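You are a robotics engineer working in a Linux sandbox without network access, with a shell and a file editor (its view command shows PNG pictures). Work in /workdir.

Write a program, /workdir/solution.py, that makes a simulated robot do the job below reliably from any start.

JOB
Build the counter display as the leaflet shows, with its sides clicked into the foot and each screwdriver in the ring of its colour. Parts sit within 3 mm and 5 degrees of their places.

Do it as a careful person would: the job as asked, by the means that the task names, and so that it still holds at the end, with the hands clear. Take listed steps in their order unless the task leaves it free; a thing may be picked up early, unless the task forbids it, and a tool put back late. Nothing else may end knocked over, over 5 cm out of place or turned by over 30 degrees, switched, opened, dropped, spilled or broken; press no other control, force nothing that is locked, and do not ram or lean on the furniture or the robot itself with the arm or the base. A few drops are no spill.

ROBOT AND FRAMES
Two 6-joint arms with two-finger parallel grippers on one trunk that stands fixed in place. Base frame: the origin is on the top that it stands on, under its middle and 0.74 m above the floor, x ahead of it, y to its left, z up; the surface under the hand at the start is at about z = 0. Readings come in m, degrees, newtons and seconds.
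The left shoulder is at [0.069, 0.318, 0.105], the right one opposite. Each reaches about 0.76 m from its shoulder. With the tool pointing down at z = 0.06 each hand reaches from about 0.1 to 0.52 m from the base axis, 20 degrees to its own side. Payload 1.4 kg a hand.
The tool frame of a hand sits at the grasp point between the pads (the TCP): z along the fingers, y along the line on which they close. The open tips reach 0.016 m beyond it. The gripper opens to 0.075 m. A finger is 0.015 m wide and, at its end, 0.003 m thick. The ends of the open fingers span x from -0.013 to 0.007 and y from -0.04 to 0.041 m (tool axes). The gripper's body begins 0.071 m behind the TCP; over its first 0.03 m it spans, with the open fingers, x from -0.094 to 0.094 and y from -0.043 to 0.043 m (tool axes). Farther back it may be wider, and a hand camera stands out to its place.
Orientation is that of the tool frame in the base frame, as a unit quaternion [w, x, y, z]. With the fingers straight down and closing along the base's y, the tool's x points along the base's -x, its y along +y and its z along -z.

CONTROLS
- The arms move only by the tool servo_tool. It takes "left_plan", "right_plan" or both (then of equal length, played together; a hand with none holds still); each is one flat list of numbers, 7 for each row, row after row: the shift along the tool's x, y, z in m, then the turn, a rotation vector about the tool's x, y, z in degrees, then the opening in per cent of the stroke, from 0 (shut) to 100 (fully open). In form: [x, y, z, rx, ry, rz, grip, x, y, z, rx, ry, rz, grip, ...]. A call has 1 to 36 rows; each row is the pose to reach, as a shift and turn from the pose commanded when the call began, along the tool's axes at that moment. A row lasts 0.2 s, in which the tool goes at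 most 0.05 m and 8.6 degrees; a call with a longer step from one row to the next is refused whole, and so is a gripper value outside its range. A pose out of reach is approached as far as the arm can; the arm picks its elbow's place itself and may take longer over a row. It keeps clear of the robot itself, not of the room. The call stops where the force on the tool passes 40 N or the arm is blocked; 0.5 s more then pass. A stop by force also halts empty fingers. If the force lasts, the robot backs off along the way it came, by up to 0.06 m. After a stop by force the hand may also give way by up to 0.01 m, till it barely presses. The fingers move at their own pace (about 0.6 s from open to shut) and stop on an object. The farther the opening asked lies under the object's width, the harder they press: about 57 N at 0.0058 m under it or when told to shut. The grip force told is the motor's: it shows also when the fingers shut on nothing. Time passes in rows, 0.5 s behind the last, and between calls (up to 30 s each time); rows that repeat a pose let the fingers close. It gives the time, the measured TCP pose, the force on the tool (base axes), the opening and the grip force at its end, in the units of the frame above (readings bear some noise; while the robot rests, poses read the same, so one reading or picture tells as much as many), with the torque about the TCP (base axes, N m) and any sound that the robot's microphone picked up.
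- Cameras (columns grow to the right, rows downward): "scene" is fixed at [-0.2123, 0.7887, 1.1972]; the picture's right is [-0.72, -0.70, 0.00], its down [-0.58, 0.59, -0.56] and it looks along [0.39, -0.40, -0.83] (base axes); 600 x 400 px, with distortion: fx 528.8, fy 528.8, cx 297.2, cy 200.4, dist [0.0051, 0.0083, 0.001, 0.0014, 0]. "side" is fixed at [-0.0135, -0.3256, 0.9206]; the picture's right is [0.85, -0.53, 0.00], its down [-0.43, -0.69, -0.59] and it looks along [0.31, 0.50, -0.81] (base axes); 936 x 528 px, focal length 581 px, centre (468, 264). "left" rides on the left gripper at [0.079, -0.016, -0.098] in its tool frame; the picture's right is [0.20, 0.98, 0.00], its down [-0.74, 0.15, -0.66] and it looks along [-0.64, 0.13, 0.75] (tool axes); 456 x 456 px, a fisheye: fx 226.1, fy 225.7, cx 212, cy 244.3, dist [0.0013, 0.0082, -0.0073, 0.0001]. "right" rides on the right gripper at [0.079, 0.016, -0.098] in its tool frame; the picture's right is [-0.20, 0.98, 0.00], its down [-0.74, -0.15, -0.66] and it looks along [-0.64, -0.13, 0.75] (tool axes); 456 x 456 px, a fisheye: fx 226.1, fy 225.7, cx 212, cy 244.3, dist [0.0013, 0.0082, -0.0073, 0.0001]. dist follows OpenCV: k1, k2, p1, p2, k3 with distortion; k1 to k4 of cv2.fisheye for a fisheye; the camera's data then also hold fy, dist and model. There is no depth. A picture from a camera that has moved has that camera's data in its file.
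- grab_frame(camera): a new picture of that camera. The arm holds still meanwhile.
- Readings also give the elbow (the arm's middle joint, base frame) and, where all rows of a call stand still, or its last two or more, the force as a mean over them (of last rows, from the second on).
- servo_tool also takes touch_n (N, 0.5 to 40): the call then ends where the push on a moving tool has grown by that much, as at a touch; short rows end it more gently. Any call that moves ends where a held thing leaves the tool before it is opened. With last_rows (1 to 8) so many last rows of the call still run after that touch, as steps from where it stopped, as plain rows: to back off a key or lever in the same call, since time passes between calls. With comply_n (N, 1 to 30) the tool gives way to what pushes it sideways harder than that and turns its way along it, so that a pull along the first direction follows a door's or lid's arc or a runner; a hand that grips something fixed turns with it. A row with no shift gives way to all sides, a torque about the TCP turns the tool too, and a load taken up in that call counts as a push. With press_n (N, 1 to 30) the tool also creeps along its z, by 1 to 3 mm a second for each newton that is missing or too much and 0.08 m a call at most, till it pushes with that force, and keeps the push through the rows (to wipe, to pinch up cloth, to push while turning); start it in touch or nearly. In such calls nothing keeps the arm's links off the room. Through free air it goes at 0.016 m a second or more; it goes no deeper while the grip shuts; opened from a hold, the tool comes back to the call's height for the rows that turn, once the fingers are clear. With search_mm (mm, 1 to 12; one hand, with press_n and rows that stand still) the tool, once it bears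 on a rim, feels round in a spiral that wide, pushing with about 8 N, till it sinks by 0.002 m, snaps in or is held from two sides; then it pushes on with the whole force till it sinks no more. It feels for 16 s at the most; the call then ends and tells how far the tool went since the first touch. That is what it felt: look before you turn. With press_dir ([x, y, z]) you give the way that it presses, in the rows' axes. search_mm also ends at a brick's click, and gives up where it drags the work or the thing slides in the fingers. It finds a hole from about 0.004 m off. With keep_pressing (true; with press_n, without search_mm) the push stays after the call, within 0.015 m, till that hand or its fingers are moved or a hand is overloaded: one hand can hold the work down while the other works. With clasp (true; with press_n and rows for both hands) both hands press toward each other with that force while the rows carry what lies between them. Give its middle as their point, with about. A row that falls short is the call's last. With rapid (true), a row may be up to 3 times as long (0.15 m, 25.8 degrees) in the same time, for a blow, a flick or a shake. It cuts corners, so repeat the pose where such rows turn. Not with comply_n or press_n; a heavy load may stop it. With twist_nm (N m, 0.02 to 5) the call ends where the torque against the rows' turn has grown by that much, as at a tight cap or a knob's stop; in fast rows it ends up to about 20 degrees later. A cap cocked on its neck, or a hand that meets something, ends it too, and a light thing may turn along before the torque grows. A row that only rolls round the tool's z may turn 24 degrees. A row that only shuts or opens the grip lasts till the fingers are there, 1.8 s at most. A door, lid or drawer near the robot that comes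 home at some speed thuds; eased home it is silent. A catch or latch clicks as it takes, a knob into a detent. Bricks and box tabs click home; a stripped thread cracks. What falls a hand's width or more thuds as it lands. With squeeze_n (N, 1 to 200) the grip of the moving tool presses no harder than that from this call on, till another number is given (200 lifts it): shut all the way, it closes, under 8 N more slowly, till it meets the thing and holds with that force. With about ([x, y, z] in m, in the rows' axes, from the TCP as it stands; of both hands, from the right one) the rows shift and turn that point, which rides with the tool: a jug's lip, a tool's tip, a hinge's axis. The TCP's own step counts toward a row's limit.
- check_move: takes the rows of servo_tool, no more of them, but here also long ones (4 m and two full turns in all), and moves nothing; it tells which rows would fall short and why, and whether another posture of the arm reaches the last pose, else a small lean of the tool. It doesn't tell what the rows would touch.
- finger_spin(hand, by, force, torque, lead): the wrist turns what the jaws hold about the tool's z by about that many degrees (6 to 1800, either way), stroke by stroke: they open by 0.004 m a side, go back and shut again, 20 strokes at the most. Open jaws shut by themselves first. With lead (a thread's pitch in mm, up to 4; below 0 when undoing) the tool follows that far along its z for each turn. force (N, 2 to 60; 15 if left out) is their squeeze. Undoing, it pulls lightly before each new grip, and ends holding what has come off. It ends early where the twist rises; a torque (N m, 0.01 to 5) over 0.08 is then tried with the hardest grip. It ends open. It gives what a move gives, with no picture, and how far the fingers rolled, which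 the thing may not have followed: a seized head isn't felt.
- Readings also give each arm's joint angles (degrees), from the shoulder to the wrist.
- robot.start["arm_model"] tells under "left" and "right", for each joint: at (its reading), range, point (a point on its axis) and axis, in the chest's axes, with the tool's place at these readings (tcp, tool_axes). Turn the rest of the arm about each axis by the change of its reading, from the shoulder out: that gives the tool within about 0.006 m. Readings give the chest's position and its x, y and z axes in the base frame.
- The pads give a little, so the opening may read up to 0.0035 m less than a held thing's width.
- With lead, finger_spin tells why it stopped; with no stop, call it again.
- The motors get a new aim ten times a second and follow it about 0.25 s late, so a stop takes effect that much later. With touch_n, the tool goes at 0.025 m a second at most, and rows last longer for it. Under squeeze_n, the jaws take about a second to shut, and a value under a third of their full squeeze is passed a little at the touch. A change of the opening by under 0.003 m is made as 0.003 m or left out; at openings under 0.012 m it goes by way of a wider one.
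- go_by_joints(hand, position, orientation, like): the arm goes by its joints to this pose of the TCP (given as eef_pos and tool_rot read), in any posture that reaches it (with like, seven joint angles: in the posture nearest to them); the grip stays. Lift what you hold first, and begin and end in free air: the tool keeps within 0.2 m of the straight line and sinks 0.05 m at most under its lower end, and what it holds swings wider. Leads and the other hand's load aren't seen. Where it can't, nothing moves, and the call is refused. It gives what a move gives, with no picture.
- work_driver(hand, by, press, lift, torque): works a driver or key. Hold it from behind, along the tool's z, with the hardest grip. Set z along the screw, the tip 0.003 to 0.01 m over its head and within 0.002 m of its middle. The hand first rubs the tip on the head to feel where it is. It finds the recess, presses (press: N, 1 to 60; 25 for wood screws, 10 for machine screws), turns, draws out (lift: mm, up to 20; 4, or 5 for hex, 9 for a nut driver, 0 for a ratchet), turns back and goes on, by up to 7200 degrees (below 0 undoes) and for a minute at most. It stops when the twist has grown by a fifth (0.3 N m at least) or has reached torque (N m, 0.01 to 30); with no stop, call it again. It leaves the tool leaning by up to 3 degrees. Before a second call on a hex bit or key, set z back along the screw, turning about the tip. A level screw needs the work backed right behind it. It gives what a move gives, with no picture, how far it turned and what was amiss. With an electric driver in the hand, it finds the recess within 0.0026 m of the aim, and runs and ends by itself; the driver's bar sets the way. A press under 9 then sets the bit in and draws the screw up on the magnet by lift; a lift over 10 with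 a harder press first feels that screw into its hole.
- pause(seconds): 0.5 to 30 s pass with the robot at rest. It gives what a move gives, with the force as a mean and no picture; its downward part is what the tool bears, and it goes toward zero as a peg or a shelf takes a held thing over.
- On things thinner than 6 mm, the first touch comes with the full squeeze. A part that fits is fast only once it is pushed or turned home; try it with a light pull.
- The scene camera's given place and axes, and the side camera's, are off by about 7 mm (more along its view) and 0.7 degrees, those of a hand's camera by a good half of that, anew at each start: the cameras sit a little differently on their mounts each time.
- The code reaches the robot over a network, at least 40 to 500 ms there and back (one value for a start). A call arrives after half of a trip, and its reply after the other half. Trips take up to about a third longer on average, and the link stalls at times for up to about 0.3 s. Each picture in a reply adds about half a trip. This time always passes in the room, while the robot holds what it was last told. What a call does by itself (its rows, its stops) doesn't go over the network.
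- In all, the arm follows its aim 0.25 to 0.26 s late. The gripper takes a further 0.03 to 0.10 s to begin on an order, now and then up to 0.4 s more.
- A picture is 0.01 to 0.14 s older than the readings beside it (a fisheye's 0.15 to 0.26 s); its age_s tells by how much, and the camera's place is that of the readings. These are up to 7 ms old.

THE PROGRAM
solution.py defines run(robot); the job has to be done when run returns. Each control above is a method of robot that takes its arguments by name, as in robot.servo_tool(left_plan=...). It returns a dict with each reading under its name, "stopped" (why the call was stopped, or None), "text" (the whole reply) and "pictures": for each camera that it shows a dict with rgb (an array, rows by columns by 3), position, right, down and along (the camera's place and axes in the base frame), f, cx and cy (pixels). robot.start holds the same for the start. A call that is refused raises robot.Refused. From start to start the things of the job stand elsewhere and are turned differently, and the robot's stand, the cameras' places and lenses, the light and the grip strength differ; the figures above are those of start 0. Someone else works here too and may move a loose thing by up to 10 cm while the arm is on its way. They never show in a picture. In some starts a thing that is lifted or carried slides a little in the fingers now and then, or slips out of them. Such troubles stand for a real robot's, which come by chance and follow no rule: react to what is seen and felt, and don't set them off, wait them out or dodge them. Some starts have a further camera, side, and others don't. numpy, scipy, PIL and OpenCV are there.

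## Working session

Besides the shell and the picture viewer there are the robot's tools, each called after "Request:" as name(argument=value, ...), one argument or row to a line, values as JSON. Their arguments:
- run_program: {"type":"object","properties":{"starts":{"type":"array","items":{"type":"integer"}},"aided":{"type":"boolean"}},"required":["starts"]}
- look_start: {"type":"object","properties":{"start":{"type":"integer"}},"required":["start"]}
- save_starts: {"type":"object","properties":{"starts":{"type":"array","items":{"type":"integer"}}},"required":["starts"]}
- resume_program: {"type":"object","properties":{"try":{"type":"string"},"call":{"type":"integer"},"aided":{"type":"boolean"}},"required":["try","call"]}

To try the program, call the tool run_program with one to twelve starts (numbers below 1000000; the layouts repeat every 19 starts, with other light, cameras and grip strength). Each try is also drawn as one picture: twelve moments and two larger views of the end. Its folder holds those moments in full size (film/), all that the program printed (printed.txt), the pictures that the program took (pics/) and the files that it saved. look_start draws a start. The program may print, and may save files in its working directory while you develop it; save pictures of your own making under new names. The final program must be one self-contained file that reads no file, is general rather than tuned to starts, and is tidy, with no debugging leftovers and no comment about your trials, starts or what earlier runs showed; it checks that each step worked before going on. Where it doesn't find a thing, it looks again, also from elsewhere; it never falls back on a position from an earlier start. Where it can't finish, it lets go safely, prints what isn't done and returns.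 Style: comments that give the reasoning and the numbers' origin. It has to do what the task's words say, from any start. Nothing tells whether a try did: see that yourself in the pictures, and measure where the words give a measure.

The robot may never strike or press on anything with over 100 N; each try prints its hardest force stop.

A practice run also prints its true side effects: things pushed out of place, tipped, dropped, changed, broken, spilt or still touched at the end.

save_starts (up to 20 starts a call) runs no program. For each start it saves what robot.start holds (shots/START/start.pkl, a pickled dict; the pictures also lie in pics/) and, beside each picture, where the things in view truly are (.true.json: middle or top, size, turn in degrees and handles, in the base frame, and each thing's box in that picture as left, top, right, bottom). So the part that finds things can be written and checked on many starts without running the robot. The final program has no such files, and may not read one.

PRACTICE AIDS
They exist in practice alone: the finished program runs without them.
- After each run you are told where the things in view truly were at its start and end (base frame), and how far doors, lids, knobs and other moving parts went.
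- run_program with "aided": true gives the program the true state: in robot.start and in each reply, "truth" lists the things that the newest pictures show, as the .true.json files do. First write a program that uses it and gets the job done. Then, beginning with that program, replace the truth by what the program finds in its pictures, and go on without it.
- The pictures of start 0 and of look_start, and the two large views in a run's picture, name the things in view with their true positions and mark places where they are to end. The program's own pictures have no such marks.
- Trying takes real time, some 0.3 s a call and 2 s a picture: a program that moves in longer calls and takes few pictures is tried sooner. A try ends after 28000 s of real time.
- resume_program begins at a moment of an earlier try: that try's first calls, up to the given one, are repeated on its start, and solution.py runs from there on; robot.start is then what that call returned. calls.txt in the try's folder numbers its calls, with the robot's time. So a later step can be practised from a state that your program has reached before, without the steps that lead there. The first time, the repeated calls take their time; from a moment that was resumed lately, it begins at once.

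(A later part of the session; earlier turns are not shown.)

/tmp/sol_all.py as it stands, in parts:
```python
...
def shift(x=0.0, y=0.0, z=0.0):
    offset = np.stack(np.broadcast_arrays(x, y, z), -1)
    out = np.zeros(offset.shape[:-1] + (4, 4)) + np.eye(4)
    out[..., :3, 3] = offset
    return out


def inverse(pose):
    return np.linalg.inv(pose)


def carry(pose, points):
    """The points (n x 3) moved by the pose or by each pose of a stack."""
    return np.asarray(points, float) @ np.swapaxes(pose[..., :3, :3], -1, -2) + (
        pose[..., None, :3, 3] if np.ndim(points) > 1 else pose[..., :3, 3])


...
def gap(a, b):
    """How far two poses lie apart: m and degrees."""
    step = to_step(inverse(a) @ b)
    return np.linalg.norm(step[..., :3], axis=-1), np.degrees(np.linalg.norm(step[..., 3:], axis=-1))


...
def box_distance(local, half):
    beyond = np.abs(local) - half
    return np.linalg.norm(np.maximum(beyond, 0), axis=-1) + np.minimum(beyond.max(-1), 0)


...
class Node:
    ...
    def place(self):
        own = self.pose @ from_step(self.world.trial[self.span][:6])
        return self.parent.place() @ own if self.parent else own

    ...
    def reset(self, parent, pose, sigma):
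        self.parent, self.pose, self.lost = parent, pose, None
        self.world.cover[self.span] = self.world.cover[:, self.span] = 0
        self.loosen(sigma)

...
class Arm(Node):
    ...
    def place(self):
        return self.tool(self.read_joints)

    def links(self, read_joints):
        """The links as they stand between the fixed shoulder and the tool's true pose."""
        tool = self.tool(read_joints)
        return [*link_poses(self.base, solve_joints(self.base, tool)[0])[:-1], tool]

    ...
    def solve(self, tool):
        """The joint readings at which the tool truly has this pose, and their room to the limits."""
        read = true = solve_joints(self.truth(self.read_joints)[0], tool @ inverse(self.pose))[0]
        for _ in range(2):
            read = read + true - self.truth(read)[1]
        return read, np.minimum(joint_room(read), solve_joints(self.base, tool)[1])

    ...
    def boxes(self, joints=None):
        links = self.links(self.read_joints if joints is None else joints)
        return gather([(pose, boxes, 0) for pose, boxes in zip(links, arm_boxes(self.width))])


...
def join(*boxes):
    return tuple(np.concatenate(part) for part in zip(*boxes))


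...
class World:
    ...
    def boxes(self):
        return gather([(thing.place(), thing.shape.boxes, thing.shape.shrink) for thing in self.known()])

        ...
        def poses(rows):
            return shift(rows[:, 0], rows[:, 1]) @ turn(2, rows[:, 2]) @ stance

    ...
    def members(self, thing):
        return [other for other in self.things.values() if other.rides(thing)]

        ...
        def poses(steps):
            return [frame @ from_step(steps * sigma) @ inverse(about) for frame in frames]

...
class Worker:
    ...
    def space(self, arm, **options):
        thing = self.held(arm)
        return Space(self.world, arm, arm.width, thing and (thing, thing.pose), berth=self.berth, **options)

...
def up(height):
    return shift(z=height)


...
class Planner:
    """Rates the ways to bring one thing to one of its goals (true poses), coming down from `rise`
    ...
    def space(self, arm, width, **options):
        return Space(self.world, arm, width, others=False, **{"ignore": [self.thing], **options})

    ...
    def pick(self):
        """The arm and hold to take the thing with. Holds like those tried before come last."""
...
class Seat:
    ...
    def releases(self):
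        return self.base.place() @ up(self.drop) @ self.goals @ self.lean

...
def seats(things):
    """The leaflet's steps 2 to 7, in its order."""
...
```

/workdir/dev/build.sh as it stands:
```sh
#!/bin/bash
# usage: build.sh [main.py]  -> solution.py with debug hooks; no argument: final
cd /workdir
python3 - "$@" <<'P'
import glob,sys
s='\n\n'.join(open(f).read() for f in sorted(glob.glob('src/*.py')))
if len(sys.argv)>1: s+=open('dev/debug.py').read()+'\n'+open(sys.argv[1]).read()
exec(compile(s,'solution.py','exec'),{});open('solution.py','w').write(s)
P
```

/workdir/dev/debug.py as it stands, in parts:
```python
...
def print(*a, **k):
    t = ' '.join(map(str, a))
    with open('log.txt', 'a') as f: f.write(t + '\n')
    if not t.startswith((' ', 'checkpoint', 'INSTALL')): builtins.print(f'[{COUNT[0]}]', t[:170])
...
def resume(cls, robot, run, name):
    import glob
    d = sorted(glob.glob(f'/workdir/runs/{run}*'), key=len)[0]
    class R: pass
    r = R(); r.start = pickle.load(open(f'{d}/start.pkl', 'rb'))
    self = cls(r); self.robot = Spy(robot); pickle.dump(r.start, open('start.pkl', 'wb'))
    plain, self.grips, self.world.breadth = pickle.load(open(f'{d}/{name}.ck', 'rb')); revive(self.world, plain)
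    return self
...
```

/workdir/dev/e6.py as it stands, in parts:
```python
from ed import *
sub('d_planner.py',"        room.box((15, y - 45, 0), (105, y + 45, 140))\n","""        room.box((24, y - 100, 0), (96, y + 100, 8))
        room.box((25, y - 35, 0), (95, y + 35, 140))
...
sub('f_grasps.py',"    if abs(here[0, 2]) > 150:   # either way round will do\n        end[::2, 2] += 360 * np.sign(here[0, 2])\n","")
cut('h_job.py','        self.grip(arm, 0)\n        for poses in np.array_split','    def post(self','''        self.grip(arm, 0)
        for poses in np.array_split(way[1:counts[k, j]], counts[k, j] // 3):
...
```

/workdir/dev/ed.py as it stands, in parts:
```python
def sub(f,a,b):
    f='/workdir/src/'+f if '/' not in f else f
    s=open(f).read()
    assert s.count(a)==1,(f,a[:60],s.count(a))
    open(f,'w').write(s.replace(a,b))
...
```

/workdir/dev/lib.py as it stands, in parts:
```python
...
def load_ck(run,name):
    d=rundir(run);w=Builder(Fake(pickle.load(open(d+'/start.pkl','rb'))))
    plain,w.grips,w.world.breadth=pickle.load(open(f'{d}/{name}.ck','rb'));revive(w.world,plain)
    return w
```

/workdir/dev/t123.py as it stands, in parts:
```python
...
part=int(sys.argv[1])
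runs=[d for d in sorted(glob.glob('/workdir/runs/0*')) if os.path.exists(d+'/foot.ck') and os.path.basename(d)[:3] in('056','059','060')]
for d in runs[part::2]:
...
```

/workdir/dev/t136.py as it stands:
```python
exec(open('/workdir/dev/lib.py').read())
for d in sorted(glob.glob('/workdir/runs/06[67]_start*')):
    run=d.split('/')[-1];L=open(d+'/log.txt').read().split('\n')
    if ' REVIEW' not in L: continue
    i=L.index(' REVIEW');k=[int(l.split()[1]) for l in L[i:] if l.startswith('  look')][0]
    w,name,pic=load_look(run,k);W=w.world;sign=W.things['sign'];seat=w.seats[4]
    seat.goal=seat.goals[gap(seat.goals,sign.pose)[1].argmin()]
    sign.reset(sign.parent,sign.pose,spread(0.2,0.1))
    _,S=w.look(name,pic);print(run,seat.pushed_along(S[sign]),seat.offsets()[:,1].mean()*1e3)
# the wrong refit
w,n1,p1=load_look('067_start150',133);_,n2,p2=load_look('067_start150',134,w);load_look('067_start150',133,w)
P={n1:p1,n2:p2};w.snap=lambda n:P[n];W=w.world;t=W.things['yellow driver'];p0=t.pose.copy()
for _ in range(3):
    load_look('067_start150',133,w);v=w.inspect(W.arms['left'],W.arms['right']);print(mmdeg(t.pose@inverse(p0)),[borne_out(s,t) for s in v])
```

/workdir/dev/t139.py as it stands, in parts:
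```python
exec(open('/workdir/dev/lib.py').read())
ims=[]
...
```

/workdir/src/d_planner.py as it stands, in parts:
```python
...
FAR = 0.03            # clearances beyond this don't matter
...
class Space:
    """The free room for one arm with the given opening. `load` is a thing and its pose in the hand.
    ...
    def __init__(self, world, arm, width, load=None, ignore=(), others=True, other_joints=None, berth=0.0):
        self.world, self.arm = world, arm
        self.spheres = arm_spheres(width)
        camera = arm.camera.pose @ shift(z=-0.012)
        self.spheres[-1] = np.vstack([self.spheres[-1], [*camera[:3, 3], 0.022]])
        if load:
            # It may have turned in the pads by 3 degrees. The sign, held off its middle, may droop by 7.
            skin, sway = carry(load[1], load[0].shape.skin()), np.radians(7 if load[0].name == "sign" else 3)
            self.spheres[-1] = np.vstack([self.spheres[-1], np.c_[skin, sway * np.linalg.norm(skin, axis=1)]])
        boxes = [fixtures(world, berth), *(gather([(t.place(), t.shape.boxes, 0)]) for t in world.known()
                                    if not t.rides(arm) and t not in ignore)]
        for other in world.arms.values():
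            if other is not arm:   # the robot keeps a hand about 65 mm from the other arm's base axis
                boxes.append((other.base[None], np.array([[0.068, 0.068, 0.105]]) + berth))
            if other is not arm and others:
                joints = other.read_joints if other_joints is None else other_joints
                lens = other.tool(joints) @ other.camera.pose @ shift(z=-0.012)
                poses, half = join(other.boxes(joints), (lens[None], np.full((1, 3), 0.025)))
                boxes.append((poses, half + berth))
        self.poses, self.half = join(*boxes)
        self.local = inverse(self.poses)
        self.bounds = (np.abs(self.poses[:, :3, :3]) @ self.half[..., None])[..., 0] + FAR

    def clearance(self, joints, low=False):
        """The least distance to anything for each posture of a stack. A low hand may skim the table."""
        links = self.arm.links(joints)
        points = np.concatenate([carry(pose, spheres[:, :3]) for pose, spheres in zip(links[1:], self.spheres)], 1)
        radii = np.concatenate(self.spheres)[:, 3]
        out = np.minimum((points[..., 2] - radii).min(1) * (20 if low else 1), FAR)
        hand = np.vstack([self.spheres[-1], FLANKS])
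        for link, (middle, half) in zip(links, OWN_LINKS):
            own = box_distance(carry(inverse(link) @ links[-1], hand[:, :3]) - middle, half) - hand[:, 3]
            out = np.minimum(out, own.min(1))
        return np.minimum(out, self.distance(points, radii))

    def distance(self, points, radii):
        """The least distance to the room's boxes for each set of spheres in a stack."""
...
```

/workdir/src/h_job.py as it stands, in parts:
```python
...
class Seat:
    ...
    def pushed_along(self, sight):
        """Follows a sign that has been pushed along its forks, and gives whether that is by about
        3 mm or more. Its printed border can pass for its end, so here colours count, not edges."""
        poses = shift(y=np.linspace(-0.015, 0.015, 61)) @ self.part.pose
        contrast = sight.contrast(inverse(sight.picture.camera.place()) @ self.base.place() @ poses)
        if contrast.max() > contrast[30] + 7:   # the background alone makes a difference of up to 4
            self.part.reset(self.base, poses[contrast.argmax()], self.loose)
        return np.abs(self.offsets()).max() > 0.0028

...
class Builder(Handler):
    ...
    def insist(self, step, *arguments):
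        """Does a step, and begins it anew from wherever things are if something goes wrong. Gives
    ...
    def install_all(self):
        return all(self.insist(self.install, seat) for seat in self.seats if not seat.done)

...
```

View /workdir/v/a.png

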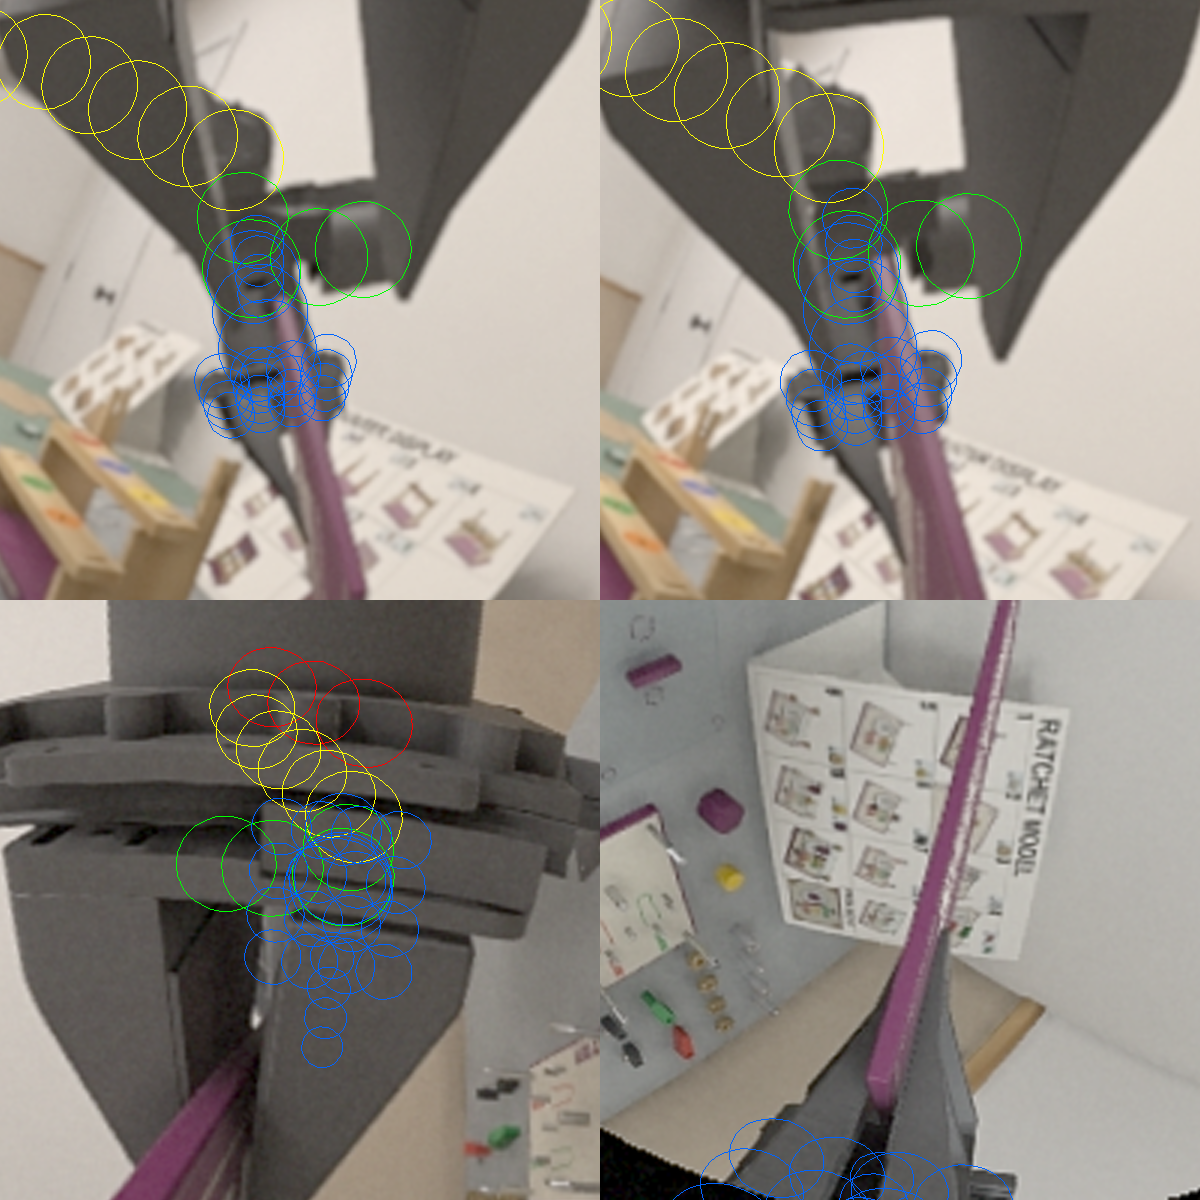

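```bash
cd /workdir; grep -n "def sign_shape" -A8 src/b_shapes.py; python3 - <<'E'
exec(open('dev/ed.py').read())
sub('d_planner.py','''        self.bounds = (np.abs(self.poses[:, :3, :3]) @ self.half[..., None])[..., 0] + FAR
''','''        self.bounds = (np.abs(self.poses[:, :3, :3]) @ self.half[..., None])[..., 0] + FAR
        self.signs = [part for part in world.members(world.things["foot"]) if part.name == "sign" and part not in ignore]
''')
sub('d_planner.py','''        return np.minimum(out, self.distance(points, radii))
''','''        # The wrist's corners stand up to 15 mm out of its spheres, and the lightest touch slides the
        # sign along its forks. So the first 22 mm beyond its ends count only as a fifth.
        for sign in self.signs:
            (middle, half), local = sign.shape.boxes[0], carry(inverse(sign.place()), points)
            true, longer = (box_distance(local - middle, half + [0, more, 0]) - radii for more in (0, 0.018))
            out = np.minimum(out, np.maximum(longer, true / 5).min(1))
        return np.minimum(out, self.distance(points, radii))
''')
E
cat > dev/t140.py <<'E'
exec(open('/workdir/dev/lib.py').read())
_i=Space.__init__;OLD=[0]
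def init(s,*a,**k):
    _i(s,*a,**k)
    if OLD[0]: s.signs=[]
Space.__init__=init
seen=set()
for d in sorted(glob.glob('/workdir/runs/0[56][0-9]_start*'))[::-1]:
    run=d.split('/')[-1];lay=int(run.split('start')[1].split('_')[0])%19
    if lay in seen or lay%2!=int(sys.argv[1]) or not os.path.exists(d+'/sign.ck') or not os.path.exists(d+'/foot.ck'): continue
    seen.add(lay)
    w=load_ck(run,'sign');W=w.world;sign=W.things['sign'];out=[]
    for seat in w.seats[5:]:
        r=[]
        for OLD[0] in (1,0):
            try:
                pl=Planner(W,seat.part,seat.releases(),seat.rise);arm,hold=pl.pick()
                j=gap(pl.holds.poses,hold);j=(j[0]+j[1]).argmin();t=seat.part.place()@hold;q=arm.solve(np.array([t,t@shift(z=-.035),up(.03)@t]))[0];sp=pl.space(arm,.044)
                g=min((sign.distance(carry(p,S[:,:3]))-S[:,3]).min() for p,S in zip(arm.links(q)[1:],sp.spheres))
                r.append((round(g*1e3),round(pl.holds.costs[j],1),round(float(pl.wanted[pl.arms.index(arm),j]),1)))
            except Trouble as e: r.append('NONE')
            if r[0]!='NONE' and r[0][0]>35: break
        if len(r)>1: out.append(f'{seat.part.name[:3]} '+' -> '.join(str(x if x=='NONE' else tuple(map(float,x))) for x in r))
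        seat.part.reset(seat.base,seat.goal,seat.loose)
    print(lay,run,'; '.join(out),flush=True)
E
python3 dev/t140.py 0 & python3 dev/t140.py 1 >/tmp/o.txt; wait; cat /tmp/o.txt
```

```text
166:def sign_shape():
167-    """The origin lies at the middle of the lower edge. Both faces bear the same print."""
168-    shape = board(2.5, 130, 110, PURPLE, 5)
169-    shape.flat, shape.stances = True, [(shift(z=5 * MM), spread(0.7, (0.3, 2.5, 0)))]
170-    shape.probe(0, np.linspace(-118, 118, 7), [22, 98], PURPLE)
171-    shape.probe(0, [-118, 118], [47, 72], PURPLE)
172-    shape.probe(0, np.linspace(-118, 118, 7), 120, PURPLE, -1)
173-    shape.probe(0, [-140, 140], [30, 60, 95], PURPLE, -1)
174-    return shape
8 068_start179 yel (10.0, 0.2, -0.4) -> (30.0, 0.6, -0.3)
10 067_start162 yel (21.0, 0.1, 0.0) -> (21.0, 0.1, 0.0)
6 067_start158 yel (34.0, 0.1, -0.1) -> (34.0, 0.1, -0.1)
2 067_start154 
0 067_start152 yel (9.0, 0.2, -6.3) -> (29.0, 0.6, 0.1)
18 067_start151 
4 060_start156 
16 060_start149 
14 060_start147 yel (33.0, 0.1, -0.1) -> (33.0, 0.1, -0.1)
12 060_start145 yel (33.0, 0.7, 0.6) -> (33.0, 0.7, 0.6)
1 068_start172 yel (34.0, 0.7, 0.4) -> (34.0, 0.7, 0.4)
9 067_start161 yel (21.0, 0.2, -0.3) -> (24.0, 0.2, -6.3)
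7 067_start159 
5 067_start157 yel (25.0, 0.7, 0.6) -> (25.0, 0.7, 0.6)
3 067_start155 
17 067_start150 
15 060_start148 yel (29.0, 0.1, 0.1) -> (29.0, 0.1, 0.1)
13 060_start146 yel (18.0, 0.1, 0.1) -> (22.0, 0.2, 0.0)
11 058_start125 
```

```bash
cd /workdir; python3 - <<'E'
exec(open('dev/ed.py').read())
sub('h_job.py','''shift(y=np.linspace(-0.015, 0.015, 61)) @ self.part.pose''','''shift(y=np.linspace(-0.015, 0.015, 61)) @ self.goal''')
E
cat > dev/x23.py <<'E'
def run(robot):
    self = resume(Builder, robot, '068_start179', 'green')
    for seat in self.seats:
        seat.done = True; seat.goal = seat.goals[gap(seat.goals, seat.part.pose)[1].argmin()]
    self.seats[4].arm = self.arms['right']
    print(self.insist(self.review) and self.install_all()); self.insist(self.put_down); self.insist(self.withdraw)
E
dev/build.sh dev/x23.py; grep "checkpoint green call" runs/068_start179/log.txt; python3 dev/t136.py | head -13
```

```text
checkpoint green call 522 time 1128.7
066_start141 True -4.000000000000059
067_start150 False 0.8250727209178077
067_start151 False -0.5763576072089494
067_start152 False -0.6883792587164816
067_start154 False -0.6479338178996819
067_start155 False -0.34107820339338013
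067_start157 False 0.13196134064122345
067_start158 False -1.371573594056541
067_start159 False -0.19551871378845065
067_start160 False 0.4609730147934754
067_start161 False 0.8405122065432702
067_start162 False -0.18816958632877911
[-0.4  -0.3  -0.29 -0.6  -0.6  -0.09] [np.float64(0.5581272958564649), np.float64(0.5076961230503813)]
```

Request:
resume_program(
  try="068_start179",
  call=522,
)

```text
start 179: the program ran to its end; ended at 1270 s after 55 calls; force stops 0; side effects: none; picture: runs/069_start179/film.png
truly, at the start (base frame, m): display foot middle [0.324, 0.364, 0.013], turned -83.0 degrees; display sign middle [0.317, 0.031, 0.06], turned 9.0 degrees; green stubby screwdriver middle [0.227, 0.57, 0.013], turned -10.0 degrees; orange stubby screwdriver middle [0.234, 0.697, 0.013], turned 5.0 degrees; two-hole rail middle [0.092, 0.485, 0.007], turned -66.0 degrees; red screwdriver middle [0.387, 0.621, 0.013], turned 98.0 degrees; blue screwdriver middle [0.373, 0.704, 0.013], turned 93.0 degrees; yellow screwdriver middle [0.386, 0.554, 0.013], turned 95.0 degrees; three-hole rail middle [0.46, 0.356, 0.007], turned -84.0 degrees; stepped display side middle [0.256, 0.163, 0.101], turned -81.0 degrees; stepped display side middle [0.266, 0.094, 0.101], turned -81.0 degrees; clear model cover middle [0.425, -0.17, 0.012], turned -90.0 degrees; wide bronze bush middle [0.27, -0.25, 0.005], turned -90.0 degrees; ratchet model base middle [0.325, -0.42, 0.037], turned -90.0 degrees; display leaflet middle [0.611, 0.328, 0.133], turned -92.0 degrees; toothed ratchet wheel middle [0.275, -0.16, 0.025], turned -90.0 degrees
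truly, at the end (base frame, m): display foot middle [0.324, 0.364, 0.013], turned -83.0 degrees; display sign middle [0.374, 0.369, 0.216], turned 97.0 degrees; green stubby screwdriver middle [0.283, 0.398, 0.098], turned -105.0 degrees; orange stubby screwdriver middle [0.291, 0.321, 0.098], turned -126.0 degrees; two-hole rail middle [0.287, 0.359, 0.081], turned -83.0 degrees; red screwdriver middle [0.326, 0.436, 0.136], turned -111.0 degrees; blue screwdriver middle [0.336, 0.364, 0.136], turned -123.0 degrees; yellow screwdriver middle [0.345, 0.293, 0.136], turned -128.0 degrees; three-hole rail middle [0.336, 0.365, 0.129], turned -83.0 degrees; stepped display side middle [0.31, 0.473, 0.102], turned -83.0 degrees; stepped display side middle [0.338, 0.255, 0.102], turned -83.0 degrees; ratchet model base middle [0.325, -0.42, 0.037], turned -90.0 degrees; green model pawl middle [0.317, -0.623, 0.011], turned -82.0 degrees; red model pawl middle [0.323, -0.733, 0.011], turned -98.0 degrees; toothed ratchet wheel middle [0.275, -0.16, 0.025], turned -90.0 degrees; model leaflet middle [0.624, -0.42, 0.133], turned -90.0 degrees
truly, parts that move: brown mailer right inner wall turns from 90 (shut) to 0 (open) degrees: -0 at the start, -0 to -0 on the way, -0 at the end
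[17] True
```

```bash
cd /workdir; dev/build.sh dev/x0.py
```

```text
(no output)
```

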